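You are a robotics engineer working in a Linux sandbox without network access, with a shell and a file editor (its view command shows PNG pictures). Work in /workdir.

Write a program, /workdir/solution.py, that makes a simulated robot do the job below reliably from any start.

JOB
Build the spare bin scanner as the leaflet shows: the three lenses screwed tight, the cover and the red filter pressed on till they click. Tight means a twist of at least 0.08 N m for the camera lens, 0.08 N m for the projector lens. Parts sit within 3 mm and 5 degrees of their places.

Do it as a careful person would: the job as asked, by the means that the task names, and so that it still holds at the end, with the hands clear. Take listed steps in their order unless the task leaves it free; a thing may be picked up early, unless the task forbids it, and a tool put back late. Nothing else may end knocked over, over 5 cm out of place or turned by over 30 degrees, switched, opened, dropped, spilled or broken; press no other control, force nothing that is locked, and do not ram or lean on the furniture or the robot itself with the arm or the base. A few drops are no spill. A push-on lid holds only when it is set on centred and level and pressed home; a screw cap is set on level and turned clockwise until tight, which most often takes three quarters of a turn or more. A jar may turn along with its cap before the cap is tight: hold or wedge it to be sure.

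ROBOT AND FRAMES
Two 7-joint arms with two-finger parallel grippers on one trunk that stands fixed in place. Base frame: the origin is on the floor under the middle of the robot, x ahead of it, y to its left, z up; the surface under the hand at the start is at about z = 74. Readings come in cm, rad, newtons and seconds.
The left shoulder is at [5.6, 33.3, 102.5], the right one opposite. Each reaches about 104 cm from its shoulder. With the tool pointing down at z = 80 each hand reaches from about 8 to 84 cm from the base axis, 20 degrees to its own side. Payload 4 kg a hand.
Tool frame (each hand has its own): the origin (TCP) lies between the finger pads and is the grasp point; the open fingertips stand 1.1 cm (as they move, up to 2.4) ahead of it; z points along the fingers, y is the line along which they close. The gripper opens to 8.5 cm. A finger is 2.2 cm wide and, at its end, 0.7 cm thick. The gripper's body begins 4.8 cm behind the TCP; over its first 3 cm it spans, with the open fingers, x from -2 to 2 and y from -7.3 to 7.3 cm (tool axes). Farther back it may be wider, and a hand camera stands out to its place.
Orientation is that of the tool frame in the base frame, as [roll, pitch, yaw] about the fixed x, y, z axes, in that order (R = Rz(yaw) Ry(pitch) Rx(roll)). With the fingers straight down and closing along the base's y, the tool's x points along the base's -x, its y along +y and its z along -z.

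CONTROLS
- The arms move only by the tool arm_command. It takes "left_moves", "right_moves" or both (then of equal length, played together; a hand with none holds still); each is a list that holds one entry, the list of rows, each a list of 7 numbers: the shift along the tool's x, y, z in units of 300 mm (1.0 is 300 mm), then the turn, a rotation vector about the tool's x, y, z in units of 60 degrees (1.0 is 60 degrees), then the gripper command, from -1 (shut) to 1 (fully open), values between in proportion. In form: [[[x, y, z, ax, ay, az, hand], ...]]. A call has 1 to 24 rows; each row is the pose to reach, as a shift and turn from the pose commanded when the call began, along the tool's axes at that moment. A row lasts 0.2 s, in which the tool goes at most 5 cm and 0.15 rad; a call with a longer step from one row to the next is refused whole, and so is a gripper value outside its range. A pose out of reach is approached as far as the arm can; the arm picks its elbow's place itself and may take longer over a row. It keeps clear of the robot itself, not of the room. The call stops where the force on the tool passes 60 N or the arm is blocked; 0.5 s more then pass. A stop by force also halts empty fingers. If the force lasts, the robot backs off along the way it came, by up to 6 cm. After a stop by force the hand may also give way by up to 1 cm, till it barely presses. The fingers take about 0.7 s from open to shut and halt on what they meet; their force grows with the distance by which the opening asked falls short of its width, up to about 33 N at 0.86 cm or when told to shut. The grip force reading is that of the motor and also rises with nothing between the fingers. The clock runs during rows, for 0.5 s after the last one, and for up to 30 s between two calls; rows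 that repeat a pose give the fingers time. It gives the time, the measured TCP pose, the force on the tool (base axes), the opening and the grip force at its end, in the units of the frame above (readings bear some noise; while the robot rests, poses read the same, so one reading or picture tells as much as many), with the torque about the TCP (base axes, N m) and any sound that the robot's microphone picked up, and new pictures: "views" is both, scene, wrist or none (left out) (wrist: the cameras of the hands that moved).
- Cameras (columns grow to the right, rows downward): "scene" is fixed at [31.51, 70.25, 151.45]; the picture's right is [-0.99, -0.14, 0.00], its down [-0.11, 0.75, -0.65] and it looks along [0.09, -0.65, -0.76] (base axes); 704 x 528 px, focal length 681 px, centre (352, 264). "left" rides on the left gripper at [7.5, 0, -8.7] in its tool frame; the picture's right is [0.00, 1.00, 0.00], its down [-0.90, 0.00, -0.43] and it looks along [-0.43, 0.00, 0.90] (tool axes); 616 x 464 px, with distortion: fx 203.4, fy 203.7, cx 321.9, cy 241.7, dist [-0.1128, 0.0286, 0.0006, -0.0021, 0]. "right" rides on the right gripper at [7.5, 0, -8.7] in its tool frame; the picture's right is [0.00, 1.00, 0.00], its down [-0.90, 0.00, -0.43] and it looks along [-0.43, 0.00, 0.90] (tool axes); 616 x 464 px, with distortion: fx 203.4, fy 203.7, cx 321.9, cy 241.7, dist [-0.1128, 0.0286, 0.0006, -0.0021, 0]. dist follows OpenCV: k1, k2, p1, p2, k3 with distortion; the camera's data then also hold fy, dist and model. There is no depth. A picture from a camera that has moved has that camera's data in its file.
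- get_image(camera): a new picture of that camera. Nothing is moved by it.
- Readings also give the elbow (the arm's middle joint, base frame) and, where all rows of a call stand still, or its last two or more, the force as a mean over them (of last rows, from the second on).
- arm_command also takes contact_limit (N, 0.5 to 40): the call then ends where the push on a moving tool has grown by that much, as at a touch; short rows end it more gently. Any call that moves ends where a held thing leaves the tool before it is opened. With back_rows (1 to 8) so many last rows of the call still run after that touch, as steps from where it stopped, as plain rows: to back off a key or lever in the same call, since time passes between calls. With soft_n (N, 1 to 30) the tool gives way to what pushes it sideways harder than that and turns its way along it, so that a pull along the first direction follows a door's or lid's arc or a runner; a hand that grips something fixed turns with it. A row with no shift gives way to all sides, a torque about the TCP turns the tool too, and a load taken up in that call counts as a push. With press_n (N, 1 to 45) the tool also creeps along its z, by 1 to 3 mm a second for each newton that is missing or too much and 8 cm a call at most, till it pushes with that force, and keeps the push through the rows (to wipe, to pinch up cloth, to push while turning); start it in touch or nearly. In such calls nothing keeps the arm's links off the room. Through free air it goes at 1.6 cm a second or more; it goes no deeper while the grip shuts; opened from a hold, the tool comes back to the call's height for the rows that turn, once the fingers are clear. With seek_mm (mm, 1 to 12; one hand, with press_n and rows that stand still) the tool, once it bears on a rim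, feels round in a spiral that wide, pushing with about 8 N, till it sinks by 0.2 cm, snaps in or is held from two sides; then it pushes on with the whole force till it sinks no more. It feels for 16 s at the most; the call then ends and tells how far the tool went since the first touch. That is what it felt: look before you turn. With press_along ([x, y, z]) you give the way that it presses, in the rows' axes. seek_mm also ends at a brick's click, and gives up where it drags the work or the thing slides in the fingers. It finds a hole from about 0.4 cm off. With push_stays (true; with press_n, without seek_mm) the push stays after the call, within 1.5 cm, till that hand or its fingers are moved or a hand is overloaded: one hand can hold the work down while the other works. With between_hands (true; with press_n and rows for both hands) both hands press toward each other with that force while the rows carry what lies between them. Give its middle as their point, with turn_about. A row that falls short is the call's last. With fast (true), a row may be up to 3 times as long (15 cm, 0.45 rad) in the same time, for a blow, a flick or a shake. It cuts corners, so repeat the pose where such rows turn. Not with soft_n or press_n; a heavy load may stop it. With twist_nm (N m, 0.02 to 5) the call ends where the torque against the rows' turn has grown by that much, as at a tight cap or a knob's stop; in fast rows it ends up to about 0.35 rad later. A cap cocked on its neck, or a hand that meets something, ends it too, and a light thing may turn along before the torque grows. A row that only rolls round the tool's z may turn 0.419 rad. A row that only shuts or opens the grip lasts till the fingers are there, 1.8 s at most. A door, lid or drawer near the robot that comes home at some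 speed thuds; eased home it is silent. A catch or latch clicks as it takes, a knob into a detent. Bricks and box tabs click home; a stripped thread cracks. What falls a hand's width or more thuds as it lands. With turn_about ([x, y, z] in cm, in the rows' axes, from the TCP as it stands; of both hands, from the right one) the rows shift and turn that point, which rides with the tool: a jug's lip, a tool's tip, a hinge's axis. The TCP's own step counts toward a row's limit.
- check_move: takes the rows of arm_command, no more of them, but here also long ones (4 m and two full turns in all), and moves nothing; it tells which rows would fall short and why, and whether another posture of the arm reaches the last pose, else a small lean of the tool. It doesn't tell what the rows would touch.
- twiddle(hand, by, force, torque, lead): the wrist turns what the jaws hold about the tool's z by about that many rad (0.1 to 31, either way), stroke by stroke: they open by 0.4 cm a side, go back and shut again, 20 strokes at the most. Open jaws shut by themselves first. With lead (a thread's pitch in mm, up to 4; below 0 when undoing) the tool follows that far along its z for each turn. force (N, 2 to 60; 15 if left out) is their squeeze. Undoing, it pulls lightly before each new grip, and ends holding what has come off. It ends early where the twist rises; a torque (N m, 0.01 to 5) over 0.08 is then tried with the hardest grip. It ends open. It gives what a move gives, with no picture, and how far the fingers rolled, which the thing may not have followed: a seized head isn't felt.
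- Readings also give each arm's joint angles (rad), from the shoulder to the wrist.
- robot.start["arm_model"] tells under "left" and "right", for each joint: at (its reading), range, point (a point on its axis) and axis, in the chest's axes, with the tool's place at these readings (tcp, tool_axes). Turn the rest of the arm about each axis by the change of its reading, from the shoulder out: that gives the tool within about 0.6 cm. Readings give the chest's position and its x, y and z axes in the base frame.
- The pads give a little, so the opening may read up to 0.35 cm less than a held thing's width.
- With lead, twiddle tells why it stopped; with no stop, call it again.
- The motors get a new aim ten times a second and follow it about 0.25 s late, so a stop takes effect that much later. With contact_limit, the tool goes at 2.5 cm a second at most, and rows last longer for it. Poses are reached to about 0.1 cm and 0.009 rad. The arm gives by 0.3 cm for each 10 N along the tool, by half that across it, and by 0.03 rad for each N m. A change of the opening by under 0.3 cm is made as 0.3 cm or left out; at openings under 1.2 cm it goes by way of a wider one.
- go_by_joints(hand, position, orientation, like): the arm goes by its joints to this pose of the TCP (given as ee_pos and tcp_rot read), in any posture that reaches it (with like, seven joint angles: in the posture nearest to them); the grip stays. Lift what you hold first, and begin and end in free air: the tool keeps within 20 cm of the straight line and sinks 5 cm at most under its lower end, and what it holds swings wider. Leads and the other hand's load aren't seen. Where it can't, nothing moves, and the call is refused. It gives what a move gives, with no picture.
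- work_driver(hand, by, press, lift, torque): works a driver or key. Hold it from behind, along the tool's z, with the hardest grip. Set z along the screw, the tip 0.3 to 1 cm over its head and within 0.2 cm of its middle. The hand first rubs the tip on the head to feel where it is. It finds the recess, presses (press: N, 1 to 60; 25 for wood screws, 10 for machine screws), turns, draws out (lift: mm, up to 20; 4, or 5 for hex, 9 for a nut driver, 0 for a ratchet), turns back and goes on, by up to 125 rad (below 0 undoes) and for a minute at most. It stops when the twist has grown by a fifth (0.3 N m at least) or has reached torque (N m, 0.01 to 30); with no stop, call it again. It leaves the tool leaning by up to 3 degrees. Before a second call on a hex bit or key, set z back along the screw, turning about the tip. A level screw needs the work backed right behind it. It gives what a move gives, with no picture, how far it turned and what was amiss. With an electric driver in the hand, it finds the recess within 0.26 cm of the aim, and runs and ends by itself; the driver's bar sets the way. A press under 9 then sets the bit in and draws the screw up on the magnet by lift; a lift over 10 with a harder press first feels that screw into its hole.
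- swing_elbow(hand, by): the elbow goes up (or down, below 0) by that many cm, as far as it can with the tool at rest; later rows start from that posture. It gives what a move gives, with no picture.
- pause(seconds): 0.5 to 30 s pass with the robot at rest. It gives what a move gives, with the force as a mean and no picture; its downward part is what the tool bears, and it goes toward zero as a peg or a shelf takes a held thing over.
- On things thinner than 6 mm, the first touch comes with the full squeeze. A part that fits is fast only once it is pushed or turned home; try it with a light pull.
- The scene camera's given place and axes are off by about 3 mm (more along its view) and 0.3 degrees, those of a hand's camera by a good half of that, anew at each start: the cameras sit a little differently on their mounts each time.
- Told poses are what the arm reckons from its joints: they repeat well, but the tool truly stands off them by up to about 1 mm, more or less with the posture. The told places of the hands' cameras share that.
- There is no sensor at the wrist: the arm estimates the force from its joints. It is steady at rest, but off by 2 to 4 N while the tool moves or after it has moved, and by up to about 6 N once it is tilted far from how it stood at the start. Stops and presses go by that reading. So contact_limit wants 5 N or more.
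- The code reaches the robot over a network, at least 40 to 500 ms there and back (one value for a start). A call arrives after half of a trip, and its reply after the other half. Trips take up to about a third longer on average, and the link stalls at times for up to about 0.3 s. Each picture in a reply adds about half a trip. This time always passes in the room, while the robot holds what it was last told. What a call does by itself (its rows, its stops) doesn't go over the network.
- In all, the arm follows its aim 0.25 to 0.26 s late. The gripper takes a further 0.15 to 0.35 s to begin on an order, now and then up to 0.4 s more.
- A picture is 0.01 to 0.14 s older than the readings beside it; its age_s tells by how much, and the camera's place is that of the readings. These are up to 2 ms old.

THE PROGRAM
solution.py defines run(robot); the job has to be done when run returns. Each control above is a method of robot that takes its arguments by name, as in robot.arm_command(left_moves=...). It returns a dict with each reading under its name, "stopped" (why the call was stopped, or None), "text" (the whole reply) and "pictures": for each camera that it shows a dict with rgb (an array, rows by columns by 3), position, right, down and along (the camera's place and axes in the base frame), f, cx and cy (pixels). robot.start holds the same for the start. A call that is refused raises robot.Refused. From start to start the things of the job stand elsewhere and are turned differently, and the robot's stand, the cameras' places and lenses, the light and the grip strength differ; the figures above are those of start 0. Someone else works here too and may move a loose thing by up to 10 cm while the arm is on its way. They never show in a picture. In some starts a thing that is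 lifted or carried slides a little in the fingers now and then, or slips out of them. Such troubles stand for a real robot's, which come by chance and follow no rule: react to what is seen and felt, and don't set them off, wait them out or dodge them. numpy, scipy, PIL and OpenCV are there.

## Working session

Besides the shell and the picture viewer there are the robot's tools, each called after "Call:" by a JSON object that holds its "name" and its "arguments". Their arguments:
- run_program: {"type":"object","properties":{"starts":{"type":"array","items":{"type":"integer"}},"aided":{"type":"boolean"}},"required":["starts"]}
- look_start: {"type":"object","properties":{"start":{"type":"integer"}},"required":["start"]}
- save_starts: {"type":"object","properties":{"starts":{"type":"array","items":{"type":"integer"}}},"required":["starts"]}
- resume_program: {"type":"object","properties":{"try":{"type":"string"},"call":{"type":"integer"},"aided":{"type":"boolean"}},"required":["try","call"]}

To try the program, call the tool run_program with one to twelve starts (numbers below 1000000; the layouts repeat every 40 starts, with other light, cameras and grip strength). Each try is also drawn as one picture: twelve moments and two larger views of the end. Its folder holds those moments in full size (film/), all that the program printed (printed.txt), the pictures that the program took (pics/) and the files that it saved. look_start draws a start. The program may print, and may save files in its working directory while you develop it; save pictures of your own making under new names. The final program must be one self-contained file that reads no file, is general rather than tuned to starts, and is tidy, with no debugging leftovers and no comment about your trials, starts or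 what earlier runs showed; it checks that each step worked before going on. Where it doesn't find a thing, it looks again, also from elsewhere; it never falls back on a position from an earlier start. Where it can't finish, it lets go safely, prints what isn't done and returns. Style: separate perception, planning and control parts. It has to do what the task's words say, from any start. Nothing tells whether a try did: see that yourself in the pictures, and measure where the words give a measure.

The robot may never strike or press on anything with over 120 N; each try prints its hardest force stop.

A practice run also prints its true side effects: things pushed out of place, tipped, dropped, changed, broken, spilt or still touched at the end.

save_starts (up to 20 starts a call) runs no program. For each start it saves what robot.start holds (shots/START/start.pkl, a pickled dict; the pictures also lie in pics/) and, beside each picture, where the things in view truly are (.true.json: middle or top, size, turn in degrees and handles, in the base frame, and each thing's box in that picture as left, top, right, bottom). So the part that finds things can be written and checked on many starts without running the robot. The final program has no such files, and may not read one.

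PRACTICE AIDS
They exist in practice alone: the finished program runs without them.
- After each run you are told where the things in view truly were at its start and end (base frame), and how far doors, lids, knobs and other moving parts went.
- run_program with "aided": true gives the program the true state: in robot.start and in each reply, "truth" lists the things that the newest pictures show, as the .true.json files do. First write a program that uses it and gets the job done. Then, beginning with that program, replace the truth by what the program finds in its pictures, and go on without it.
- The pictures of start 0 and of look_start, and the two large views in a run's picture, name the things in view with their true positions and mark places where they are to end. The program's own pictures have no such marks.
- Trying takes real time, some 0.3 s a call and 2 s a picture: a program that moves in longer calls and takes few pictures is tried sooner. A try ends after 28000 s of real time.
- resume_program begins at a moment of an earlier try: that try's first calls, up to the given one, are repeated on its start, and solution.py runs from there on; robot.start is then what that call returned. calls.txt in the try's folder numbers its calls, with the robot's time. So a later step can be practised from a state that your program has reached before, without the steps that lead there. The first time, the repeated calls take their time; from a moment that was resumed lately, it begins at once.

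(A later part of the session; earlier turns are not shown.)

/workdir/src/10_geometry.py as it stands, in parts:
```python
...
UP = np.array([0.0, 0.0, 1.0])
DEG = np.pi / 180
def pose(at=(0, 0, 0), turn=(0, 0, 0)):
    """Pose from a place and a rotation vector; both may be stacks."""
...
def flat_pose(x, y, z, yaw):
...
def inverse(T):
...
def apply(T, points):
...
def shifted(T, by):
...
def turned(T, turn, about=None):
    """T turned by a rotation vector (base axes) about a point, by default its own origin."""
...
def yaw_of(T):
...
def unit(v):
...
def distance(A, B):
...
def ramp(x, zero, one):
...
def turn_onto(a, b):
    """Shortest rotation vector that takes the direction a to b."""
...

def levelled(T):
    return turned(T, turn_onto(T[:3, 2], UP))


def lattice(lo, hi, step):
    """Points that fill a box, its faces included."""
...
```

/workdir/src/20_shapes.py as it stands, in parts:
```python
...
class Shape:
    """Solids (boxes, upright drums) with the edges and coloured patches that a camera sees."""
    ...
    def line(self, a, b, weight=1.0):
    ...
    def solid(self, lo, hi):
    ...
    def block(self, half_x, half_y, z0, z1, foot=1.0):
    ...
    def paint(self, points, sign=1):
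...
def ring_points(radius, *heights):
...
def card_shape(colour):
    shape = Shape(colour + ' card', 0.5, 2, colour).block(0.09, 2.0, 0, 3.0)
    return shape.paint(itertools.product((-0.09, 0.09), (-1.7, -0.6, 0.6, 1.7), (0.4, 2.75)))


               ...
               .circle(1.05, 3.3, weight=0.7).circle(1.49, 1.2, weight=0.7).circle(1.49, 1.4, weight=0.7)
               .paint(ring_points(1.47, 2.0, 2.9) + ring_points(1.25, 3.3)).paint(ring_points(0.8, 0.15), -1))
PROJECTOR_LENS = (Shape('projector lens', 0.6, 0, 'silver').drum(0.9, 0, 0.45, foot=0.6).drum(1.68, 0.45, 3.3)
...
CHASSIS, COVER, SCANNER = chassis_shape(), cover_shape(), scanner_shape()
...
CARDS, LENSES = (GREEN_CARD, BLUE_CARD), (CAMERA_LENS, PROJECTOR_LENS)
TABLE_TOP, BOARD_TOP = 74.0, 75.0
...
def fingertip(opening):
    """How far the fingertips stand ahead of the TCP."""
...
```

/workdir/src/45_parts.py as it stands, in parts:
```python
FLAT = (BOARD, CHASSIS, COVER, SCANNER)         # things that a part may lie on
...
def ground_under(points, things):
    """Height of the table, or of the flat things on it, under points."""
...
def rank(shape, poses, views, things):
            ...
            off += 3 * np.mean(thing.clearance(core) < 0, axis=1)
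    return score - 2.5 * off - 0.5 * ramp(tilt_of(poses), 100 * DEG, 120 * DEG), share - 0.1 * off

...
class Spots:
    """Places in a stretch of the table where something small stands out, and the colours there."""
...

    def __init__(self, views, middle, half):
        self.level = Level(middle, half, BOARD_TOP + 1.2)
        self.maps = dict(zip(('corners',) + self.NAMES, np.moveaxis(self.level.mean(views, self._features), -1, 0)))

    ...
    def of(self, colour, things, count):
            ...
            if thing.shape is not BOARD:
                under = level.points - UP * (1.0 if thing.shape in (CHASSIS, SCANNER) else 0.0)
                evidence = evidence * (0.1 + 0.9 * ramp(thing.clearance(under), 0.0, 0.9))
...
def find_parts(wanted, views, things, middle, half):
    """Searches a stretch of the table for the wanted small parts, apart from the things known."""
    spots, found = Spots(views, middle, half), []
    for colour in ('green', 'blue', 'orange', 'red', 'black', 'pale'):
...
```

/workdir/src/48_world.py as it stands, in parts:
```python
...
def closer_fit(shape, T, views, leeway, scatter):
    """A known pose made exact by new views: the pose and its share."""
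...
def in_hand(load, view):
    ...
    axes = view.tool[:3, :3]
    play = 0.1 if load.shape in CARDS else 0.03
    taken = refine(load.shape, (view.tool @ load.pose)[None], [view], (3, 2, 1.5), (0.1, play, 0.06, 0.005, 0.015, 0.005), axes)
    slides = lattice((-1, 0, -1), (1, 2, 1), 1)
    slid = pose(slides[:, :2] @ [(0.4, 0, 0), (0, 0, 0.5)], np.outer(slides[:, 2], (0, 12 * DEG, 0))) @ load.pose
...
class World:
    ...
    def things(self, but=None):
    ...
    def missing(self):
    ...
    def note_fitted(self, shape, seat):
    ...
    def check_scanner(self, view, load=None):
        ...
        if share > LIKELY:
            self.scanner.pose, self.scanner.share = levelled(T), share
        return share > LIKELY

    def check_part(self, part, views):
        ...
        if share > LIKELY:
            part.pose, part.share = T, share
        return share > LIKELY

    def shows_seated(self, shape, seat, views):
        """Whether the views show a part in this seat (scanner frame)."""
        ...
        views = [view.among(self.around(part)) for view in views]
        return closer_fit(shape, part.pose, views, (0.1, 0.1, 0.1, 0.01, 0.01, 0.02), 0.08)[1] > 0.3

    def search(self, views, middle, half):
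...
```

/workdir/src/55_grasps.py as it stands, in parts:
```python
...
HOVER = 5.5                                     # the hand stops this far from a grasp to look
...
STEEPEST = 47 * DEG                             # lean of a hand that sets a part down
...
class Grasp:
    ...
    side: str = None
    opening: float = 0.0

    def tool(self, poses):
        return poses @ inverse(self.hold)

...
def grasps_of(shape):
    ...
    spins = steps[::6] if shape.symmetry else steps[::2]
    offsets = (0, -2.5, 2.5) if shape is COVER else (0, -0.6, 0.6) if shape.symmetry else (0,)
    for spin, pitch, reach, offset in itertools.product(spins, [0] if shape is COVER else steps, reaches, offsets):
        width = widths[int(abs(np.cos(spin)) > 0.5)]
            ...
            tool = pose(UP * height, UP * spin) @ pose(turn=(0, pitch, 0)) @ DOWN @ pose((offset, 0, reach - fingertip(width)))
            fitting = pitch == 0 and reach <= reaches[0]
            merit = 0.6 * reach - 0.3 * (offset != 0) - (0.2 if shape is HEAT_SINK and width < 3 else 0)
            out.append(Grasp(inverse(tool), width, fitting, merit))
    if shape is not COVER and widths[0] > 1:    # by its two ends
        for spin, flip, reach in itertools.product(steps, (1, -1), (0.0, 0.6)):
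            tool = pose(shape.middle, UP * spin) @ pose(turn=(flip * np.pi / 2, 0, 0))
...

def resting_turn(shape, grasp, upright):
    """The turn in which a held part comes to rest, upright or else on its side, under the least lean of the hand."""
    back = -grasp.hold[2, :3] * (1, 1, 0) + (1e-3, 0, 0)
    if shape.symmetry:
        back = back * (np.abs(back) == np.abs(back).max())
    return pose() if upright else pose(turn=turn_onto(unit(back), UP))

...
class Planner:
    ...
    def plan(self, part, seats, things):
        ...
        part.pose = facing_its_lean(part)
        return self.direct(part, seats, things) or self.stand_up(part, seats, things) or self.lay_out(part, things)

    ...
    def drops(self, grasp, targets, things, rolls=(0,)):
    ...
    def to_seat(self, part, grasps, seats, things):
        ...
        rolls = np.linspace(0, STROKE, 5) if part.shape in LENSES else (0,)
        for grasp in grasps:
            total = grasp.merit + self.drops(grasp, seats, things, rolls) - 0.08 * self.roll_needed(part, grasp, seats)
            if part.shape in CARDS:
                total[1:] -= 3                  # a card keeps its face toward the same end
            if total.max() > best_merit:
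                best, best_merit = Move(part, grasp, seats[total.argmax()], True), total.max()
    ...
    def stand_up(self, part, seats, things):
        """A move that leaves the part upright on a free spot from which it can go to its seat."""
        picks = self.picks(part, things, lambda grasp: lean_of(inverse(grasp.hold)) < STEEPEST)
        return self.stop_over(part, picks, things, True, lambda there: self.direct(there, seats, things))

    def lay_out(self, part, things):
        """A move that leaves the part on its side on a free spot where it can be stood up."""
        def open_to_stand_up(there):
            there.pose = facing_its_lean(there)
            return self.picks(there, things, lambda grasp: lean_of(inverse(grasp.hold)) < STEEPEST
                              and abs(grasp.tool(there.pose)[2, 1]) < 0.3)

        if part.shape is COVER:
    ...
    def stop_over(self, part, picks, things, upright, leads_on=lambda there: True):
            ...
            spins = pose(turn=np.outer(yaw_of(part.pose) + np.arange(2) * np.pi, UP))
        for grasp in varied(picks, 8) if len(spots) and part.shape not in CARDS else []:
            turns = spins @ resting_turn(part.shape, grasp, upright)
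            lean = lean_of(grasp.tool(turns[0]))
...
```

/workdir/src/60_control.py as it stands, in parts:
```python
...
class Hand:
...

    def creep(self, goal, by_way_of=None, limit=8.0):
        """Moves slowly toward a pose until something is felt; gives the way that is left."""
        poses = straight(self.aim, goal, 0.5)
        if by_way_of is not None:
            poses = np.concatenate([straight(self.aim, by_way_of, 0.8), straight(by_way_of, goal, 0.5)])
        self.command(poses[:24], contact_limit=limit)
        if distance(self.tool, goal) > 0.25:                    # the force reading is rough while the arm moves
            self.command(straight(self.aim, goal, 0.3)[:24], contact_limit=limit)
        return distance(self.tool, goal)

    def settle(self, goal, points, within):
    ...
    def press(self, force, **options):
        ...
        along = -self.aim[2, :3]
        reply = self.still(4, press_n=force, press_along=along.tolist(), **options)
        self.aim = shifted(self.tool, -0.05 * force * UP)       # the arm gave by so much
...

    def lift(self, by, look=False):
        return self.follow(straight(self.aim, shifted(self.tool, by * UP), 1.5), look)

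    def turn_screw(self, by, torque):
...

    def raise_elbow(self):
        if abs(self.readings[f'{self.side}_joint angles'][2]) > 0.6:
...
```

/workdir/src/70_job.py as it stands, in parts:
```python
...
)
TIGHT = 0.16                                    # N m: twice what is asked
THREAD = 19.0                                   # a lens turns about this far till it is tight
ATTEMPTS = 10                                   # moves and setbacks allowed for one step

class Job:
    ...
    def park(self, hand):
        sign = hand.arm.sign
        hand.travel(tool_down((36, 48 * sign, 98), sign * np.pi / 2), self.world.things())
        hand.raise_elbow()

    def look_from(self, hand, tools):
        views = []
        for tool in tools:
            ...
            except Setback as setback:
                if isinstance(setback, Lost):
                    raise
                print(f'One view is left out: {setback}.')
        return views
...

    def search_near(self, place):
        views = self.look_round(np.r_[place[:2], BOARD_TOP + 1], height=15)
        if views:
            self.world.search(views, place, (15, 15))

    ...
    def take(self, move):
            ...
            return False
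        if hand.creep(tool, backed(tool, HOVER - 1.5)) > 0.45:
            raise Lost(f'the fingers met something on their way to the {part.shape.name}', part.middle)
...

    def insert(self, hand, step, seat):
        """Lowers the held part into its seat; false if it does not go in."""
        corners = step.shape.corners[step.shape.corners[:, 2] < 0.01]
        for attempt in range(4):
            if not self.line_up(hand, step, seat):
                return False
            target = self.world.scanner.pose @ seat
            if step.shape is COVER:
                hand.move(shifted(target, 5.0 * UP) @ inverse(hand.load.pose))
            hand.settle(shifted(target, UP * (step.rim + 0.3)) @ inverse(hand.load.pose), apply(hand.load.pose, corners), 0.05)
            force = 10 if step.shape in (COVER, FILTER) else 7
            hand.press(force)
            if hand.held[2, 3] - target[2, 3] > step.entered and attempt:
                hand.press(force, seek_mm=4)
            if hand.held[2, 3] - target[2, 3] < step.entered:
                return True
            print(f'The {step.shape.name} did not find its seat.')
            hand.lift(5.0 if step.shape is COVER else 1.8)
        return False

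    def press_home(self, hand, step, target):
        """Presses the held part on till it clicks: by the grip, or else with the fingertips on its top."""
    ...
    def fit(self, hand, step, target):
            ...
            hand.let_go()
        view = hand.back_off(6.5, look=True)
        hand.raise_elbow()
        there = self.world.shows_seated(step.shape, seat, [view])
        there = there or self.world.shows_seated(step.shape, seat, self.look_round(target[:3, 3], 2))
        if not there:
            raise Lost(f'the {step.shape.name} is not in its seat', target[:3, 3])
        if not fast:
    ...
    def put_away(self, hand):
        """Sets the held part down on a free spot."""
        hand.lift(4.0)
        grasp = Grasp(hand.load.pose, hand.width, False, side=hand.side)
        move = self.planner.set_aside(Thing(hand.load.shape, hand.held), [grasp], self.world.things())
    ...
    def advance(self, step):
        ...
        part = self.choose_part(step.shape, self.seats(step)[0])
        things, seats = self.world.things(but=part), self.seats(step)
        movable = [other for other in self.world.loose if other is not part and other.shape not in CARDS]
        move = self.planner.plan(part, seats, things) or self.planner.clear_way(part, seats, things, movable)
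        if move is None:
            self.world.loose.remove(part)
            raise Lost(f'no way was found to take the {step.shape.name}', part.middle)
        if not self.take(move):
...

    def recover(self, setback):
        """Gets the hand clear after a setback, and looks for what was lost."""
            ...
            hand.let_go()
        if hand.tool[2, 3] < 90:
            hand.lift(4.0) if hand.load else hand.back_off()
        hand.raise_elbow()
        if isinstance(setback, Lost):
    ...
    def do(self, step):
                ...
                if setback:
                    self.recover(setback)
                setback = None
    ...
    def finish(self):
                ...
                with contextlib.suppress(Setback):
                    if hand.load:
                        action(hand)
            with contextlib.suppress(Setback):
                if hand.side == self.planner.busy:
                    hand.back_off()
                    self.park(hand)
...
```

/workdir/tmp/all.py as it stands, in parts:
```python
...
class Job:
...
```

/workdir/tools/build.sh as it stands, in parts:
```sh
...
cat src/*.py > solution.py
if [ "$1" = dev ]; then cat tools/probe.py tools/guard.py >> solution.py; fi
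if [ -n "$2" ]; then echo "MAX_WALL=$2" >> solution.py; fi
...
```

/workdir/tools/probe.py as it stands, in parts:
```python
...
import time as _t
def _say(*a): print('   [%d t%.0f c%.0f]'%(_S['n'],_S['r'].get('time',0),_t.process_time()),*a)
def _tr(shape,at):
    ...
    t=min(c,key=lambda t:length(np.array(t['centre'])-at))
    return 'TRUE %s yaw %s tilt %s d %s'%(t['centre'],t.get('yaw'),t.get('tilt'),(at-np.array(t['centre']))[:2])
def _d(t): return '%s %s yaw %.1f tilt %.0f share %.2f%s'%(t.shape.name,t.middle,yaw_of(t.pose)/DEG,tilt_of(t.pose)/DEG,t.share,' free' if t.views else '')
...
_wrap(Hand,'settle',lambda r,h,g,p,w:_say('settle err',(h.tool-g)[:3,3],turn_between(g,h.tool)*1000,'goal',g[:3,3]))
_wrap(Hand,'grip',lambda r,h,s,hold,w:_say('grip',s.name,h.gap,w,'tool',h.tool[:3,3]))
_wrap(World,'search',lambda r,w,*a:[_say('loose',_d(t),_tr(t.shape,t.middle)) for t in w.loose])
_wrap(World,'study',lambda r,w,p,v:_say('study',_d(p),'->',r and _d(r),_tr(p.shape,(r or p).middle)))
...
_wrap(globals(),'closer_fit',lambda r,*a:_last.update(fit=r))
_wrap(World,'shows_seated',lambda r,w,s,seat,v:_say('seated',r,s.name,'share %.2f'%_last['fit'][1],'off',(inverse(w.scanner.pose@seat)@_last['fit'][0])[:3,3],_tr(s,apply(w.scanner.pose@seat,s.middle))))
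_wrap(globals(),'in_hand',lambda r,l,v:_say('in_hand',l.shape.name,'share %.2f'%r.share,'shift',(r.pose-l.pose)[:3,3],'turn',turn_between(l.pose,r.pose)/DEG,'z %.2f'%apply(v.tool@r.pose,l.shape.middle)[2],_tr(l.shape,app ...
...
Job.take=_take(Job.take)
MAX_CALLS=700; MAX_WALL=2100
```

View /workdir/tmp/a.png

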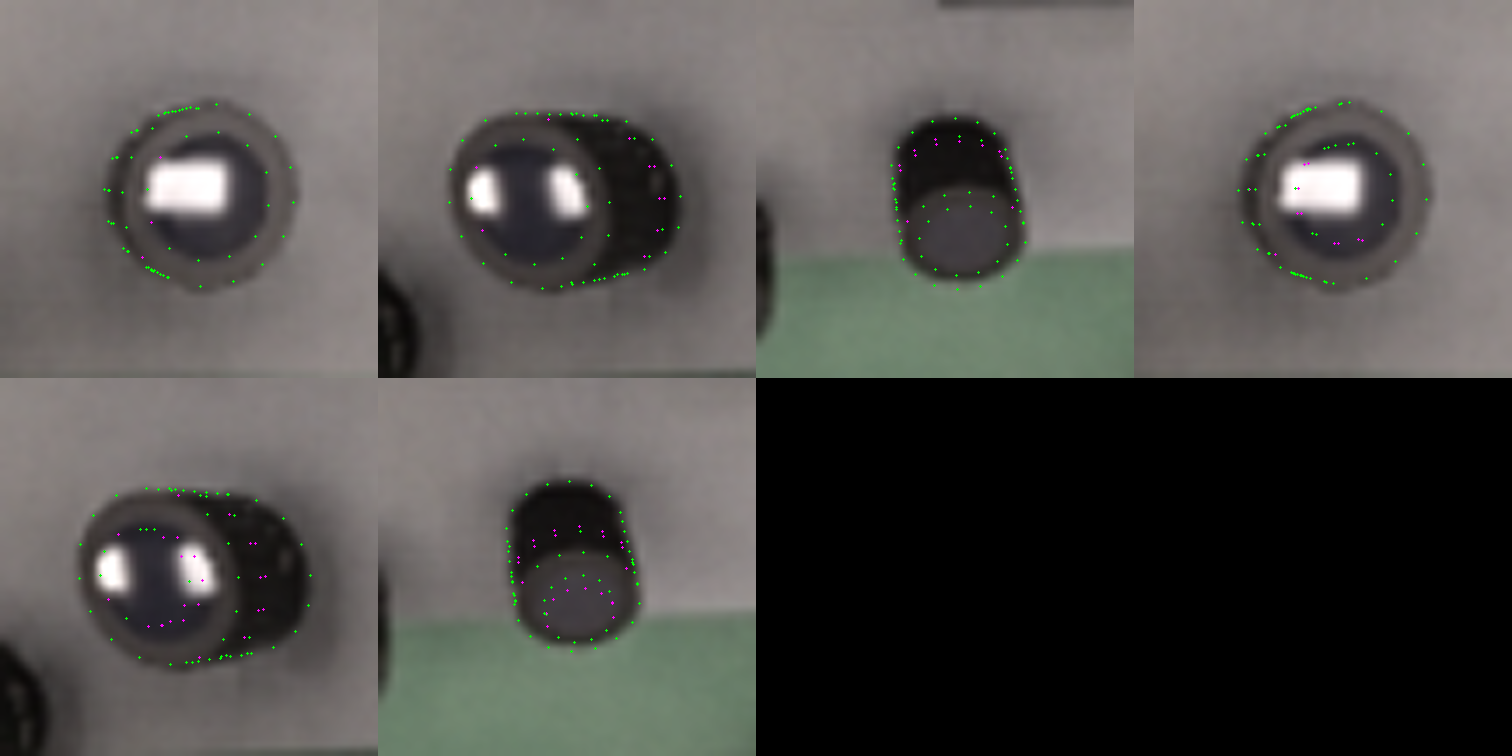

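```bash
cd /workdir && cp -r src src_010 && python3 - <<'E'
import re
def sub(f,a,b,n=1):
    s=open(f).read(); assert s.count(a)>=1,(f,a); open(f,'w').write(s.replace(a,b) if n==0 else s.replace(a,b,n))
f='src/20_shapes.py'
sub(f,'''    shape = Shape(colour + ' card', 0.5, 2, colour).block(0.09, 2.0, 0, 3.0)
    return shape.paint(itertools.product((-0.09, 0.09), (-1.7, -0.6, 0.6, 1.7), (0.4, 2.75)))
''','''    """A card with its contacts along the foot and its chips above them, alike on both faces."""
    shape = Shape(colour + ' card', 0.5, 2, colour).block(0.1, 2.0, 0, 3.0).solid((-0.2, -0.7, 1.6), (0.2, 0.7, 2.8))
    for side in (-1, 1):
        chip = [(0.2 * side, y, z) for y, z in ((-0.7, 1.6), (0.7, 1.6), (0.7, 2.8), (-0.7, 2.8))]
        for a, b in zip(chip, chip[1:] + chip[:1]):
            shape.line(a, b, 0.7)
        shape.line((0.1 * side, -1.8, 0.62), (0.1 * side, 1.8, 0.62), 0.7)
        shape.paint([(0.1 * side, y, 1.15) for y in (-1.5, -0.5, 0.5, 1.5)] + [(0.1 * side, y, 2.6) for y in (-1.4, 1.4)])
        shape.paint([(0.2 * side, y, 2.2) for y in (-0.3, 0.3)] + [(0.1 * side, y, 0.35) for y in (-1.2, 1.2)], -1)
    return shape
''')
sub(f,".paint(ring_points(1.47, 2.0, 2.9) + ring_points(1.25, 3.3)).paint",".paint(ring_points(1.47, 0.85, 2.0, 2.9)).paint")
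f='src/45_parts.py'
sub(f,"score - 2.5 * off - 0.5 * ramp(","score - 2.5 * off - 1.5 * ramp(")
sub(f,'''    def __init__(self, views, middle, half):
        self.level = Level(middle, half, BOARD_TOP + 1.2)
''','''    def __init__(self, views, things, middle, half):
        self.level = Level(middle, half, BOARD_TOP)
        self.level.points[..., 2] = np.maximum(ground_under(self.level.points, things), BOARD_TOP) + 1.2
''')
sub(f,"Spots(views, middle, half), []","Spots(views, things, middle, half), []")
sub(f,"under = level.points - UP * (1.0 if thing.shape in (CHASSIS, SCANNER) else 0.0)","under = level.points - UP * (1.1 if thing.shape in FLAT else 0.0)")
f='src/48_world.py'
sub(f,'''    play = 0.1 if load.shape in CARDS else 0.03
    taken = refine(load.shape, (view.tool @ load.pose)[None], [view], (3, 2, 1.5), (0.1, play, 0.06, 0.005, 0.015, 0.005), axes)
''','''    edge_on = load.shape in CARDS and abs(load.pose[1, 0]) > 0.9
    play = 0.03
    taken = refine(load.shape, (view.tool @ load.pose)[None], [view], (3, 2, 1.5), (0.1, play, 0.06, 0.005, 0.015, 0.005), axes)
    if edge_on:
        return load
''')
sub(f,'''            self.scanner.pose, self.scanner.share = levelled(T), share
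''','''            self.scanner.pose, self.scanner.share = flat_pose(T[0, 3], T[1, 3], BOARD_TOP, yaw_of(T)), share
''')
sub(f,'''            part.pose, part.share = T, share
''','''            part.pose, part.share = T if part.views else shifted(T, (part.pose - T)[2, 3] * UP), share
''')
f='src/10_geometry.py'
sub(f,'''def levelled(T):
    return turned(T, turn_onto(T[:3, 2], UP))


''','')
f='src/55_grasps.py'
sub(f,'''    offsets = (0, -2.5, 2.5) if shape is COVER else (0, -0.6, 0.6) if shape.symmetry else (0,)
''','''    offsets = (0, -2.5, 2.5) if shape is COVER else (0, -0.6, 0.6) if shape.symmetry and shape not in CARDS else (0,)
''')
sub(f,'''            fitting = pitch == 0 and reach <= reaches[0]
''','''            fitting = abs(pitch) <= (31 * DEG if shape in CARDS else 0) and reach <= reaches[0]
''')
sub(f,'''    if shape is not COVER and widths[0] > 1:    # by its two ends
''','''    if shape in CARDS:
        out += edge_grasps(shape)
    elif shape is not COVER:                    # by its two ends
''')
sub(f,'''def resting_turn(''','''def edge_grasps(card):
    """Grasps for a card that lies flat: by two edges, with the fingertips (or a corner of each) on the ground."""
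    out = []
    for face, roll in itertools.product((0, np.pi), (0, np.pi)):
        for pitch, height in itertools.product(np.arange(30, 76, 7.5) * DEG, (2.6, 2.0)):
            tool = pose(turn=UP * face) @ pose((-0.08, 0, height), (0, pitch, 0)) @ DOWN
            tool = tool @ pose((-1.1, 0, -fingertip(4.0)), UP * roll)
            out.append(Grasp(inverse(tool), 4.0, pitch < 53 * DEG, 0.2 * height - 1.0, sink=0.2))
        for spin, width in ((0, 4.0), (np.pi / 2, 3.0)):
            tool = pose(turn=UP * face) @ pose((-0.08, 0, 1.5), (0, np.pi / 2, 0)) @ DOWN
            out.append(Grasp(inverse(tool @ pose((0, 0, -fingertip(width)), UP * (roll + spin))), width, False, sink=0.2))
    return out


def resting_turn(''')
sub(f,'''    opening: float = 0.0

''','''    opening: float = 0.0
    sink: float = 0.0                           # the hand is sent this much lower, to bear on the ground

''')
sub(f,"or self.lay_out(part, things)","or self.lay_out(part, seats, things)")
sub(f,'''            total = grasp.merit + self.drops(grasp, seats, things, rolls) - 0.08 * self.roll_needed(part, grasp, seats)
            if part.shape in CARDS:
                total[1:] -= 3                  # a card keeps its face toward the same end
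''','''            total = grasp.merit + self.drops(grasp, ends, things, rolls) - 0.08 * self.roll_needed(part, grasp, seats)
''')
sub(f,'''        for grasp in grasps:
            total =''','''        ends = shifted(seats, 0.45 * UP) if part.shape in CARDS else seats          # a card slides home by itself
        for grasp in grasps:
            total =''')
sub(f,'''        picks = self.picks(part, things, lambda grasp: lean_of(inverse(grasp.hold)) < STEEPEST)
        return self.stop_over(part, picks, things, True, lambda there: self.direct(there, seats, things))

    def lay_out(self, part, things):
        """A move that leaves the part on its side on a free spot where it can be stood up."""
        def open_to_stand_up(there):
            there.pose = facing_its_lean(there)
''','''        picks = self.picks(part, things, lambda grasp: lean_of(inverse(grasp.hold)) < STEEPEST)
        return self.stop_over(part, picks, things, True, lambda there: self.direct(there, seats, things))

    def lay_out(self, part, seats, things):
        """A move that leaves the part on its side on a free spot where it can be stood up."""
        def open_to_stand_up(there):
            if part.shape in CARDS:
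                return self.direct(there, seats, things)
            there.pose = facing_its_lean(there)
''')
sub(f,'''        for grasp in varied(picks, 8) if len(spots) and part.shape not in CARDS else []:
''','''        if part.shape in CARDS and not upright:
            picks = [grasp for grasp in picks if grasp.width > 1]
        for grasp in varied(picks, 8) if len(spots) else []:
''')
sub(f,'''    if shape.symmetry:
        back = back * (np.abs(back) == np.abs(back).max())
''','''    if shape.symmetry:
        back = back * (np.abs(back) == np.abs(back).max())
''')
f='src/60_control.py'
sub(f,'''    def creep(self, goal, by_way_of=None, limit=8.0):
        """Moves slowly toward a pose until something is felt; gives the way that is left."""
        poses = straight(self.aim, goal, 0.5)
        if by_way_of is not None:
            poses = np.concatenate([straight(self.aim, by_way_of, 0.8), straight(by_way_of, goal, 0.5)])
        self.command(poses[:24], contact_limit=limit)
        if distance(self.tool, goal) > 0.25:                    # the force reading is rough while the arm moves
            self.command(straight(self.aim, goal, 0.3)[:24], contact_limit=limit)
        return distance(self.tool, goal)
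''','''    def creep(self, goal, by_way_of=None, limit=8.0, pace=0.5):
        """Moves slowly toward a pose until something is felt; gives the way that is left."""
        poses = straight(self.aim, goal, pace)
        if by_way_of is not None:
            poses = np.concatenate([straight(self.aim, by_way_of, 0.8), straight(by_way_of, goal, pace)])
        for _ in range(3):                                      # the force reading is rough while the arm moves
            before = self.tool
            self.command(poses[:24], contact_limit=limit)
            if distance(self.tool, goal) < 0.3 or distance(self.tool, before) < 0.25:
                break
            poses = straight(self.aim, goal, min(pace, 0.25))
        return distance(self.tool, goal)
''')
sub(f,"reply = self.still(4, press_n=force","reply = self.still(7, press_n=force")
sub(f,'''    def lift(self, by, look=False):
        return self.follow(straight(self.aim, shifted(self.tool, by * UP), 1.5), look)
''','''    def lift(self, by):
        self.follow(straight(self.aim, shifted(self.tool, by * UP), 1.5))

    def lift_clear(self, height):
        """Lifts the held part, unless its lowest point is already this high."""
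        by = height - apply(self.held, self.load.shape.corners)[:, 2].min()
        if by > 0.3:
            self.lift(by)
''')
f='src/70_job.py'
sub(f,"hand.creep(tool, backed(tool, HOVER - 1.5)) > 0.45:","hand.creep(shifted(tool, -grasp.sink * UP), backed(tool, HOVER - 1.5)) > 0.45 + grasp.sink:")
s=open(f).read()
a=s.index("    def insert(self"); b=s.index("    def press_home(")
s=s[:a]+'''    def insert(self, hand, step, seat):
        """Lowers the held part into its seat, at need a little to each side; false if it does not go in."""
        corners = step.shape.corners[step.shape.corners[:, 2] < 0.01]
        for aside in ((0, 0), (0, 0), (1, 0), (-1, 0), (0, 1), (0, -1)):
            if aside == (0, 0) and not self.line_up(hand, step, seat):
                return False
            target = shifted(self.world.scanner.pose @ seat, NUDGE * unit(hand.aim[:3, :2] @ aside * (1, 1, 0)))
            tool = target @ inverse(hand.load.pose)
            if step.shape is COVER and aside == (0, 0):
                hand.move(shifted(tool, 5.0 * UP))
            hand.settle(shifted(tool, UP * (step.rim + 0.3)), apply(hand.load.pose, corners), 0.05)
            hand.creep(shifted(tool, -0.1 * UP), limit=6.0, pace=0.15)
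            if hand.held[2, 3] - target[2, 3] < step.entered:
                return True
            print(f'The {step.shape.name} did not find its seat.')
            hand.lift(0.6)
        return False

'''+s[b:]
s=s.replace("ATTEMPTS = 10  ","NUDGE = 0.16                                    # a part that misses its seat is tried this far to each side\nATTEMPTS = 14  ")
s=s.replace('''        hand.lift(4.0)
        grasp = Grasp(hand.load.pose, hand.width, False''','''        hand.lift_clear(CLEAR)
        grasp = Grasp(hand.load.pose, hand.width, False''')
s=s.replace("NUDGE = 0.16  ","CLEAR = 80.5                                    # a held part is above all loose things at this height\nNUDGE = 0.16  ")
s=s.replace('''        if hand.tool[2, 3] < 90:
            hand.lift(4.0) if hand.load else hand.back_off()
''','''        if hand.load:
            hand.lift_clear(CLEAR)
        elif hand.tool[2, 3] < 86:
            hand.back_off()
''')
open(f,'w').write(s)
E
grep -n "lift(" src/*.py
```

```text
src/60_control.py:148:    def lift(self, by):
src/60_control.py:155:            self.lift(by)
src/70_job.py:183:        hand.lift(3.0)
src/70_job.py:234:            hand.lift(0.6)
src/70_job.py:243:            hand.lift(3.0)
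src/70_job.py:258:            hand.lift(1.0)
```

```bash
cd /workdir && python3 - <<'E'
def sub(f,a,b,n=1):
    s=open(f).read(); assert s.count(a)>=1,(f,a); open(f,'w').write(s.replace(a,b) if n==0 else s.replace(a,b,n))
f='src/48_world.py'
sub(f,'''        return closer_fit(shape, part.pose, views, (0.1, 0.1, 0.1, 0.01, 0.01, 0.02), 0.08)[1] > 0.3
''','''        T, share = closer_fit(shape, part.pose, views, (0.3, 0.3, 0.3, 0.1, 0.1, 0.05), 0.08)
        return share > 0.3 and length(apply(T, shape.middle) - part.middle) < 0.6 and tilt_of(T) < 8 * DEG
''')
sub(f,'''    edge_on = load.shape in CARDS and abs(load.pose[1, 0]) > 0.9
    play = 0.03
    taken = refine(load.shape, (view.tool @ load.pose)[None], [view], (3, 2, 1.5), (0.1, play, 0.06, 0.005, 0.015, 0.005), axes)
    if edge_on:
        return load
''','''    if load.shape in CARDS and abs(load.pose[1, 0]) > 0.9:      # seen edge on, which tells nothing
        return load
    play = 0.03
    taken = refine(load.shape, (view.tool @ load.pose)[None], [view], (3, 2, 1.5), (0.1, play, 0.06, 0.005, 0.015, 0.005), axes)
''')
f='src/70_job.py'
sub(f,'''        view = hand.back_off(6.5, look=True)
        hand.raise_elbow()
        there = self.world.shows_seated(step.shape, seat, [view])
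        there = there or self.world.shows_seated(step.shape, seat, self.look_round(target[:3, 3], 2))
        if not there:
''','''        view = hand.back_off(6.5, look=True)
        there = step.shape not in CARDS and self.world.shows_seated(step.shape, seat, [view])
        if not (there or self.world.shows_seated(step.shape, seat, self.look_round(target[:3, 3], 2, height=10))):
''')
sub(f,'''        things, seats = self.world.things(but=part), self.seats(step)
''','''        things, seats = self.world.things(but=part), self.seats(step)
        if step.shape not in FASTENED and distance(part.pose, seats[0]) < 0.3 and tilt_of(part.pose) < 4 * DEG:
            self.world.loose.remove(part)
            self.world.note_fitted(step.shape, inverse(self.world.scanner.pose) @ seats[0])
            return True
''')
sub(f,'''    def recover(self, setback):''','''    def recover(self, step, setback):''')
sub(f,"self.recover(setback)","self.recover(step, setback)")
sub(f,'''        hand.raise_elbow()
        if isinstance(setback, Lost):
            self.search_near(setback.place)
''','''        if isinstance(setback, Lost):
            self.search_near(setback.place, step)
''')
sub(f,'''    def search_near(self, place):
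        views = self.look_round(np.r_[place[:2], BOARD_TOP + 1], height=15)
        if views:
''','''    def search_near(self, place, step=None):
        """Looks for the missing parts round a place; that of a step may have fallen into its seat."""
        views = self.look_round(np.r_[place[:2], BOARD_TOP + 1], height=15)
        if step and step.shape in self.world.missing():
            seat = self.seats(step)[0]
            if length((seat[:3, 3] - place)[:2]) < 5 and self.world.shows_seated(step.shape, inverse(self.world.scanner.pose) @ seat, views):
                self.world.loose.append(Thing(step.shape, seat))
        if views:
''')
sub(f,"TIGHT = 0.16 ","FASTENED = (COVER, FILTER) + LENSES\nTIGHT = 0.16 ")
sub(f,'''        hand.travel(tool_down((36, 48 * sign, 98), sign * np.pi / 2), self.world.things())
        hand.raise_elbow()
''','''        hand.travel(tool_down((36, 48 * sign, 98), sign * np.pi / 2), self.world.things())
''')
f='src/60_control.py'
s=open(f).read(); a=s.index("    def raise_elbow"); open(f,'w').write(s[:a].rstrip()+'\n\n\n')
f='tools/probe.py'
s=open(f).read()
s=s.replace("(at-np.array(t['centre']))[:2])","(at-np.array(t['centre'])))")
s=s.replace("'off',(inverse(w.scanner.pose@seat)@_last['fit'][0])[:3,3],","'n',len(v),'off',apply(_last['fit'][0],s.middle)-apply(w.scanner.pose@seat,s.middle),'tilt %.1f'%(tilt_of(_last['fit'][0])/DEG),")
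s=s.replace("_wrap(Hand,'grip'","_wrap(Hand,'creep',lambda r,h,g,*a,**k:_say('creep left %.2f'%r,'tool',h.tool[:3,3],'foot',h.held[:3,3] if h.load else None,'F',h.readings[h.side+'_contact_force']))\n_wrap(Hand,'grip'")
s=s.replace("_wrap(World,'search',lambda r,w,*a:[_say('loose',_d(t),_tr(t.shape,t.middle)) for t in w.loose])",
"""_seen=[]
def _srch(r,w,*a):
    for t in w.loose:
        if t not in _seen: _seen.append(t); _say('loose',_d(t),_tr(t.shape,t.middle))
    _say('missing',[s.name for s in w.missing()])
_wrap(World,'search',_srch)""")
s=s.replace("def _say(*a): print('   [%d t%.0f c%.0f]'%(_S['n'],_S['r'].get('time',0),_t.process_time()),*a)",
"""_F=[]
_print=print
def print(*a):
    if not _F: _F.append(open('dbg.txt','w'))
    _print(*a,file=_F[0],flush=True); _print(*a)
def _say(*a):
    if not _F: _F.append(open('dbg.txt','w'))
    _print('   [%d t%.0f c%.0f]'%(_S['n'],_S['r'].get('time',0),_t.process_time()),*a,file=_F[0],flush=True)""")
s=s.replace("MAX_WALL=2100","MAX_WALL=3000")
open(f,'w').write(s)
E
grep -n raise_elbow src/*.py; cat tmp/p1.py; tools/build.sh dev
```

```text
exec(open('tools/lib.py').read())
SH={s.name:s for s in (BOARD,CHASSIS,COVER,BASKET,LEAFLET,GREEN_CARD,BLUE_CARD,CAMERA_MODULE,PROJECTOR_MODULE,HEAT_SINK,CAMERA_LENS,PROJECTOR_LENS,FILTER)}
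STEPS=[(GREEN_CARD,-7.2,1.0),(BLUE_CARD,6.74,1.0),(CAMERA_MODULE,-11,1.0),(CAMERA_MODULE,11,1.0),(PROJECTOR_MODULE,-2.5,1.0),(HEAT_SINK,2.93,1.0),(COVER,0,1.6),(CAMERA_LENS,-11,4.25),(CAMERA_LENS,11,4.25),(PROJECTOR_LENS,-2.5,4.25),(FILTER,-2.5,7.55)]
def arms_of(n):
    S=pickle.load(open('shots/%d/start.pkl'%n,'rb'))
    chest=pose(S['chest position']); chest[:3,:3]=np.transpose(S['chest axes'])
    return {s:Kinematics(S['arm_model'][s],chest) for s in('left','right')},S
def scene(n):
    things=[]
    for name,T,boxes in pickle.load(open('tmp/scene_%d.pkl'%n,'rb')):
        sh=SH.get(name) or Shape(name,2.0).solid(*boxes[0])
        if sh in GRIPS and tilt_of(T)<9*DEG and sh is not COVER:
            T=levelled(T); T=shifted(T,-UP*height_over_ground(sh,T[None],things)[0]*(sh not in(GREEN_CARD,BLUE_CARD)))
        things.append(Thing(sh,T))
    return things
def simulate(n,things=None,verbose=True):
    arms,S=arms_of(n); things=things or scene(n); things=things+[Thing(SHOULDER,pose(a.shoulder)) for a in arms.values()]; C=things[1]; loose=[t for t in things if t.shape in GRIPS]; busy=None; t00=time.process_time(); line=[]
    for sh,x,z in STEPS:
        k=sh.symmetry or 12
        seats=C.pose@pose((x,0,z),np.outer(np.arange(k)*2*np.pi/k,UP))
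        part=min([t for t in loose if t.shape is sh],key=lambda t:length(t.middle-seats[0,:3,3]))
        for k in range(4):
            t0=time.process_time(); rest=[t for t in things if t is not part]
            P=Planner(arms); P.busy=busy; m=P.plan(part,seats,rest); who=part
            if m is None:
                m=P.clear_way(part,seats,rest,[t for t in loose if t is not part and t.shape not in (GREEN_CARD,BLUE_CARD)]); who=m and m.part
            if m is None: print(n,sh.name,'NO PLAN',part.middle,tilt_of(part.pose)/DEG); line.append('X'); part.pose=seats[0]; break
            g=m.grasp; tp=m.part.pose@inverse(g.hold); tt=m.target@inverse(g.hold); busy=g.side
            if verbose and (not m.final or k or lean_of(tp)>0.1 or verbose>1): print(n,who.shape.name,who.middle.round(0),'tilt %.0f'%(tilt_of(who.pose)/DEG),g.side,'final' if m.final else 'via %s tilt %.0f'%(m.target[:3,3].round(0),tilt_of(m.target)/DEG),'lean %.0f->%.0f'%(lean_of(tp)/DEG,lean_of(tt)/DEG),'w %.1f/%.1f'%(g.width,g.opening),'q7',arms[g.side].solve(np.array([tp,tt]))[0][:,6].round(1),'merit %.2f'%g.merit,'%.1fs'%(time.process_time()-t0))
            who.pose=m.target
            if m.final: line.append(str(k+1)); break
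        loose.remove(part)
    print(n,' '.join(line),'total %.1f'%(time.process_time()-t00))
if __name__=='__main__':
    for a in sys.argv[1:]: simulate(int(a))
```

```bash
cd /workdir && sed -i 's/T=levelled(T);/T=turned(T,turn_onto(T[:3,2],UP));/' tmp/p1.py && cat > tmp/u7.py <<'E'
exec(open('tools/lib.py').read())
V,M=loadviews('runs/010_start4')
S=[v for v in V if 5<v.i<15]
for s in M: M[s].grey=board_grey([v for v in S if v.side==s])
T=truth(V); ch=tpose(T['scanner chassis'][0])
for s in M: calibrate(CHASSIS,ch,[v for v in V if v.side==s and 5<v.i<22])
things=[Thing(BOARD,flat_pose(60.8,0,74,-89.5*DEG)),Thing(CHASSIS,ch)]
for r in ((47,49),(51,53),(54,56),(57,59),(69,70)):
    W=[v for v in V if r[0]<=v.i<=r[1]]; t0=time.process_time()
    for f in find_parts([BLUE_CARD],W,things,np.array([60,13,75]),(15,15)):
        g=come_to_rest(f,things); print(r,f.middle,f.pose[:3,2],f.share,'->',g.middle,g.pose[:3,2],bool(g.views),time.process_time()-t0)
for f in find_parts([CAMERA_LENS]*2,S,things,np.array([55,-25,75]),(15,15)): print(f.middle,tilt_of(f.pose)/DEG,f.share)
for c in CARDS:
    k=card_in_rack(c,S,things[0]); print(k.middle,k.share)
E
python3 tmp/u7.py
cat > tmp/p2.py <<'E'
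src=open('tmp/p1.py').read().split("if __name__")[0]; exec(src)
rng=np.random.default_rng(0)
STEPS=STEPS[:2]
for n in (0,1,10,11,12,14,23,26,28)*2:
    th=scene(n); B=th[0]
    for c in [t for t in th if t.shape in CARDS]:
        for _ in range(200):
            p=apply(B.pose,(rng.uniform(-24,8),rng.uniform(-8,13),1.2))
            if min(t.clearance(p) for t in th if t is not B and t is not c)>2.8: break
        c.pose=pose(p,UP*rng.uniform(-3.14,3.14))@pose(turn=(0,np.pi/2,0))@pose((0,0,-1.5))
    simulate(n,th)
E
timeout 500 python3 tmp/p2.py
```

```text
(47, 49) [58.306 18.174 75.303] [-0.079 -0.996 -0.036] 0.7446821227171252 -> [58.288 18.196 75.2  ] [-0.075 -0.997  0.   ] False 0.6417339869999998
(51, 53) [58.28  18.157 75.334] [-0.07  -0.997 -0.013] 0.7473127249853164 -> [58.265 18.148 75.2  ] [-0.067 -0.998  0.   ] False 0.6995841059999997
(54, 56) [58.28  18.184 75.376] [-0.073 -0.992 -0.106] 0.737003986748049 -> [58.274 18.171 75.2  ] [-0.072 -0.997  0.   ] False 1.0864887670000005
(57, 59) [58.273 18.145 75.259] [-0.065 -0.991  0.114] 0.739852825654382 -> [58.265 18.153 75.2  ] [-0.068 -0.998  0.   ] False 0.6426233790000007
(69, 70) [58.308 18.139 75.197] [-0.079 -0.996 -0.036] 0.7672049850054588 -> [58.311 18.137 75.2  ] [-0.07  -0.998 -0.   ] False 0.5472520789999997
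[ 55.927 -27.334  76.651] 1.019894836967651 0.7379061018892863
[ 49.98  -29.602  76.687] 1.5956366398257704 0.7164748192804562
[66.627 27.287 76.5  ] 0.6593797898591917
[56.65  27.184 76.5  ] 0.69645370439318
0 green card [58. 10. 75.] tilt 90 right via [ 58. -25.  75.] tilt 90 lean 0->0 w 3.0/5.0 q7 [-0.3 -0.2] merit 1.04 3.4s
0 green card [ 58. -23.  75.] tilt 90 right final lean 60->30 w 4.0/6.0 q7 [-2.5 -1.4] merit -0.02 0.8s
0 heat sink [51. 24. 76.] tilt 0 left via [50. 23. 75.] tilt 0 lean 0->0 w 4.0/6.0 q7 [0.7 0.8] merit 2.40 3.6s
0 blue card [56. 27. 75.] tilt 90 left via [59. 25. 75.] tilt 90 lean 0->0 w 3.0/5.0 q7 [-1.9 -1.7] merit 1.33 0.9s
0 blue card [58. 25. 75.] tilt 90 right final lean 45->45 w 4.0/6.0 q7 [-1.8 -0.5] merit -0.50 0.3s
0 2 3 total 9.0
1 green card [46. -6. 75.] tilt 90 right via [63. -9. 75.] tilt 90 lean 0->0 w 3.0/3.8 q7 [ 0.1 -0.4] merit 0.87 3.1s
1 green card [63. -7. 75.] tilt 90 left final lean 45->45 w 4.0/6.0 q7 [ 2.1 -0.7] merit 0.29 0.5s
1 blue card [57. 13. 75.] tilt 90 left via [39. 19. 75.] tilt 0 lean 45->45 w 4.0/6.0 q7 [2.4 0.3] merit 0.20 1.7s
1 blue card [39. 19. 76.] tilt 0 left final lean 0->0 w 0.4/2.4 q7 [ 0.1 -0.8] merit 2.19 0.9s
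1 2 2 total 6.2
10 green card [39.  7. 75.] tilt 90 left via [35. 23. 75.] tilt 90 lean 0->0 w 4.0/6.0 q7 [-0.6  0.2] merit 1.23 3.1s
10 green card [36. 22. 75.] tilt 90 right final lean 52->37 w 4.0/6.0 q7 [ 2.2 -0.9] merit -0.36 0.7s
10 blue card [40. 13. 75.] tilt 90 left via [40. 14. 75.] tilt 90 lean 0->0 w 3.0/5.0 q7 [-1.4 -2.1] merit 1.23 2.6s
10 blue card [38. 14. 75.] tilt 90 right final lean 37->52 w 4.0/6.0 q7 [-2.3 -0.4] merit 0.14 0.3s
10 2 2 total 6.6
11 green card [55. 24. 75.] tilt 90 left via [52. 24. 75.] tilt 90 lean 0->0 w 4.0/6.0 q7 [-2.  -1.7] merit 1.23 2.4s
11 green card [52. 25. 75.] tilt 90 left final lean 37->53 w 4.0/6.0 q7 [ 2.5 -0.4] merit 0.07 0.2s
11 blue card [56. 19. 75.] tilt 90 left via [53. 25. 75.] tilt 90 lean 0->0 w 4.0/6.0 q7 [-0.6 -0.2] merit 1.33 3.6s
11 blue card [52. 25. 75.] tilt 90 right final lean 45->45 w 4.0/6.0 q7 [-1.9 -0.5] merit -0.50 0.6s
11 2 2 total 6.8
12 green card [36. 11. 75.] tilt 90 right via [ 45. -28.  75.] tilt 0 lean 45->45 w 4.0/6.0 q7 [2.4 0.4] merit -0.18 1.9s
12 green card [ 45. -28.  76.] tilt 0 right final lean 0->0 w 0.4/2.4 q7 [-0.6 -0.8] merit 2.20 0.9s
12 blue card [41. 20. 75.] tilt 90 left via [47. 21. 75.] tilt 90 lean 0->0 w 3.0/5.0 q7 [-0.  -0.3] merit 1.20 2.5s
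12 blue card [47. 20. 75.] tilt 90 right final lean 45->45 w 4.0/6.0 q7 [ 2.4 -0.4] merit -0.52 0.3s
12 2 2 total 5.6
14 green card [50. 24. 75.] tilt 90 right final lean 52->37 w 4.0/6.0 q7 [ 2.2 -1. ] merit -0.43 0.4s
14 blue card [42.  6. 75.] tilt 90 left via [46. 27. 75.] tilt 90 lean 0->0 w 4.0/6.0 q7 [-0.3 -1.8] merit 1.23 2.9s
14 blue card [46. 25. 75.] tilt 90 right final lean 45->45 w 4.0/6.0 q7 [ 2.3 -0.5] merit -0.59 0.3s
14 1 2 total 3.6
23 green card [52. 16. 75.] tilt 90 left final lean 38->53 w 4.0/6.0 q7 [-0.6  2.5] merit 0.49 0.2s
23 blue card [51.  7. 75.] tilt 90 left final lean 38->53 w 4.0/6.0 q7 [-0.8  2.4] merit 0.59 0.4s
23 1 1 total 0.6
26 green card [57. -5. 75.] tilt 90 left final lean 38->52 w 4.0/6.0 q7 [-2.1 -0.4] merit 0.08 0.2s
26 blue card [ 56. -14.  75.] tilt 90 right via [ 58. -34.  75.] tilt 90 lean 0->0 w 3.0/5.0 q7 [ 0.1 -0. ] merit 1.23 1.2s
26 blue card [ 58. -33.  75.] tilt 90 right final lean 60->30 w 4.0/6.0 q7 [-2.5 -0.9] merit -0.16 0.5s
26 1 2 total 1.9
28 green card [52. 13. 75.] tilt 90 right final lean 38->52 w 4.0/6.0 q7 [1.  2.5] merit -0.22 0.3s
28 blue card [48. 26. 75.] tilt 90 left via [54. 19. 75.] tilt 90 lean 0->0 w 3.0/5.0 q7 [-1.8 -1.9] merit 1.23 1.3s
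28 blue card [53. 19. 75.] tilt 90 right final lean 52->37 w 4.0/6.0 q7 [-2.3 -0.9] merit -0.24 0.5s
28 1 2 total 2.1
0 green card [57. 14. 75.] tilt 90 left via [58. 22. 75.] tilt 90 lean 0->0 w 4.0/6.0 q7 [-0.6 -1.8] merit 1.23 4.5s
0 green card [58. 21. 75.] tilt 90 left final lean 52->37 w 4.0/4.8 q7 [-2.5 -0.7] merit -0.29 1.0s
0 blue card [58.  4. 75.] tilt 90 right via [ 59. -23.  75.] tilt 90 lean 0->0 w 3.0/5.0 q7 [1.7 1.4] merit 1.14 2.8s
0 blue card [ 58. -23.  75.] tilt 90 left final lean 60->30 w 4.0/4.8 q7 [-2.3 -1.2] merit -0.86 0.4s
0 2 2 total 8.7
1 green card [63.  1. 75.] tilt 90 left final lean 45->45 w 4.0/6.0 q7 [ 2.2 -0.7] merit 0.44 0.4s
1 blue card [ 61. -11.  75.] tilt 90 right via [ 55. -32.  75.] tilt 90 lean 0->0 w 4.0/6.0 q7 [-0.3 -1.6] merit 1.23 2.3s
1 blue card [ 55. -33.  75.] tilt 90 right final lean 45->45 w 4.0/6.0 q7 [ 2.5 -0.6] merit -0.02 0.4s
1 1 2 total 3.1
10 camera module [43.  5. 77.] tilt 0 left via [40.  4. 75.] tilt 0 lean 0->0 w 2.9/4.9 q7 [1.6 1.4] merit 2.46 10.8s
10 cover [29.  5. 77.] tilt 0 right via [28.  6. 75.] tilt 0 lean 0->0 w 5.6/7.6 q7 [0.8 0.8] merit 2.11 9.5s
10 cover [28.  6. 76.] tilt 0 right via [28.  6. 75.] tilt 0 lean 0->0 w 5.6/7.6 q7 [0.8 0.8] merit 2.20 9.4s
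10 cover [28.  6. 76.] tilt 0 right via [28.  6. 75.] tilt 0 lean 0->0 w 5.6/7.6 q7 [0.8 0.8] merit 2.20 9.3s
10 blue card [41. 19. 75.] tilt 90 left via [42. 24. 75.] tilt 90 lean 0->0 w 3.0/5.0 q7 [ 1.7 -0.3] merit 1.20 2.8s
10 blue card [42. 22. 75.] tilt 90 right final lean 37->52 w 4.0/6.0 q7 [ 2.1 -0.4] merit -0.24 0.5s
10 2 total 42.2
11 green card [49. 21. 75.] tilt 90 left via [41. 26. 75.] tilt 90 lean 0->0 w 3.0/5.0 q7 [-2.  -0.7] merit 1.23 1.8s
11 green card [42. 25. 75.] tilt 90 right final lean 52->37 w 4.0/6.0 q7 [ 2.2 -1. ] merit -0.49 0.4s
11 blue card [58. 24. 75.] tilt 90 left via [51. 26. 75.] tilt 90 lean 0->0 w 4.0/6.0 q7 [-0.6  0.9] merit 1.23 1.8s
11 blue card [52. 25. 75.] tilt 90 right final lean 52->37 w 4.0/6.0 q7 [ 2.  -0.8] merit -0.49 0.6s
11 2 2 total 4.5
12 green card [49. 22. 75.] tilt 90 left via [54. 22. 75.] tilt 90 lean 0->0 w 3.0/5.0 q7 [-1.7 -1.8] merit 1.23 1.0s
12 green card [53. 22. 75.] tilt 90 right final lean 52->38 w 4.0/5.3 q7 [-2.2 -0.7] merit -0.60 0.4s
12 blue card [47. 16. 75.] tilt 90 left via [47. 21. 75.] tilt 90 lean 0->0 w 4.0/6.0 q7 [1.5 1.3] merit 1.23 2.2s
12 blue card [47. 20. 75.] tilt 90 right final lean 45->45 w 4.0/6.0 q7 [ 2.4 -0.4] merit -0.52 0.3s
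12 2 2 total 4.0
14 green card [39. -4. 75.] tilt 90 right via [38. -8. 75.] tilt 90 lean 0->0 w 4.0/6.0 q7 [-0.7 -0.1] merit 1.23 3.3s
14 green card [40. -7. 75.] tilt 90 left final lean 45->45 w 4.0/6.0 q7 [ 2.5 -0.5] merit -0.12 0.3s
14 blue card [41.  3. 75.] tilt 90 left via [45. 26. 75.] tilt 90 lean 0->0 w 4.0/6.0 q7 [0.  0.9] merit 1.33 2.6s
14 blue card [46. 25. 75.] tilt 90 right final lean 52->37 w 4.0/6.0 q7 [ 2.1 -0.8] merit -0.49 0.6s
14 2 2 total 6.7
23 green card [58. 30. 75.] tilt 90 right final lean 38->52 w 4.0/6.0 q7 [2.1 2.1] merit -0.68 0.4s
23 blue card [44. 28. 75.] tilt 90 left via [52.  5. 75.] tilt 90 lean 0->0 w 3.0/5.0 q7 [-2.1 -1.6] merit 1.23 3.5s
23 blue card [51.  6. 75.] tilt 90 right final lean 45->45 w 4.0/4.8 q7 [-2.3 -1. ] merit -0.31 0.4s
23 1 2 total 4.3
26 green card [41.  1. 75.] tilt 90 left via [49. 14. 75.] tilt 90 lean 0->0 w 3.0/4.3 q7 [-0.3 -0.4] merit 1.02 1.1s
26 green card [49. 15. 75.] tilt 90 left final lean 37->52 w 4.0/6.0 q7 [ 2.5 -0.4] merit 0.01 0.3s
26 camera lens [ 41. -19.  77.] tilt 0 right via [ 52. -33.  75.] tilt 0 lean 0->0 w 3.0/5.0 q7 [-0.4 -0.5] merit 2.40 5.2s
26 blue card [ 42. -14.  75.] tilt 90 right via [51. 15. 75.] tilt 90 lean 0->0 w 4.0/6.0 q7 [-0.7 -0.8] merit 1.33 1.8s
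26 blue card [49. 15. 75.] tilt 90 right final lean 45->45 w 4.0/6.0 q7 [-2.3 -0.5] merit 0.12 0.4s
26 2 3 total 8.8
28 green card [50. 25. 75.] tilt 90 left via [48. 26. 75.] tilt 90 lean 0->0 w 4.0/6.0 q7 [0.6 0.9] merit 1.23 2.5s
28 green card [49. 25. 75.] tilt 90 right final lean 52->37 w 4.0/6.0 q7 [ 2.1 -0.8] merit -0.49 0.9s
28 blue card [54. 17. 75.] tilt 90 left via [54. 19. 75.] tilt 90 lean 0->0 w 3.0/5.0 q7 [-0.5 -1.9] merit 1.23 4.6s
28 blue card [53. 19. 75.] tilt 90 right final lean 52->37 w 4.0/6.0 q7 [-2.3 -0.9] merit -0.24 0.5s
28 2 2 total 8.5
```

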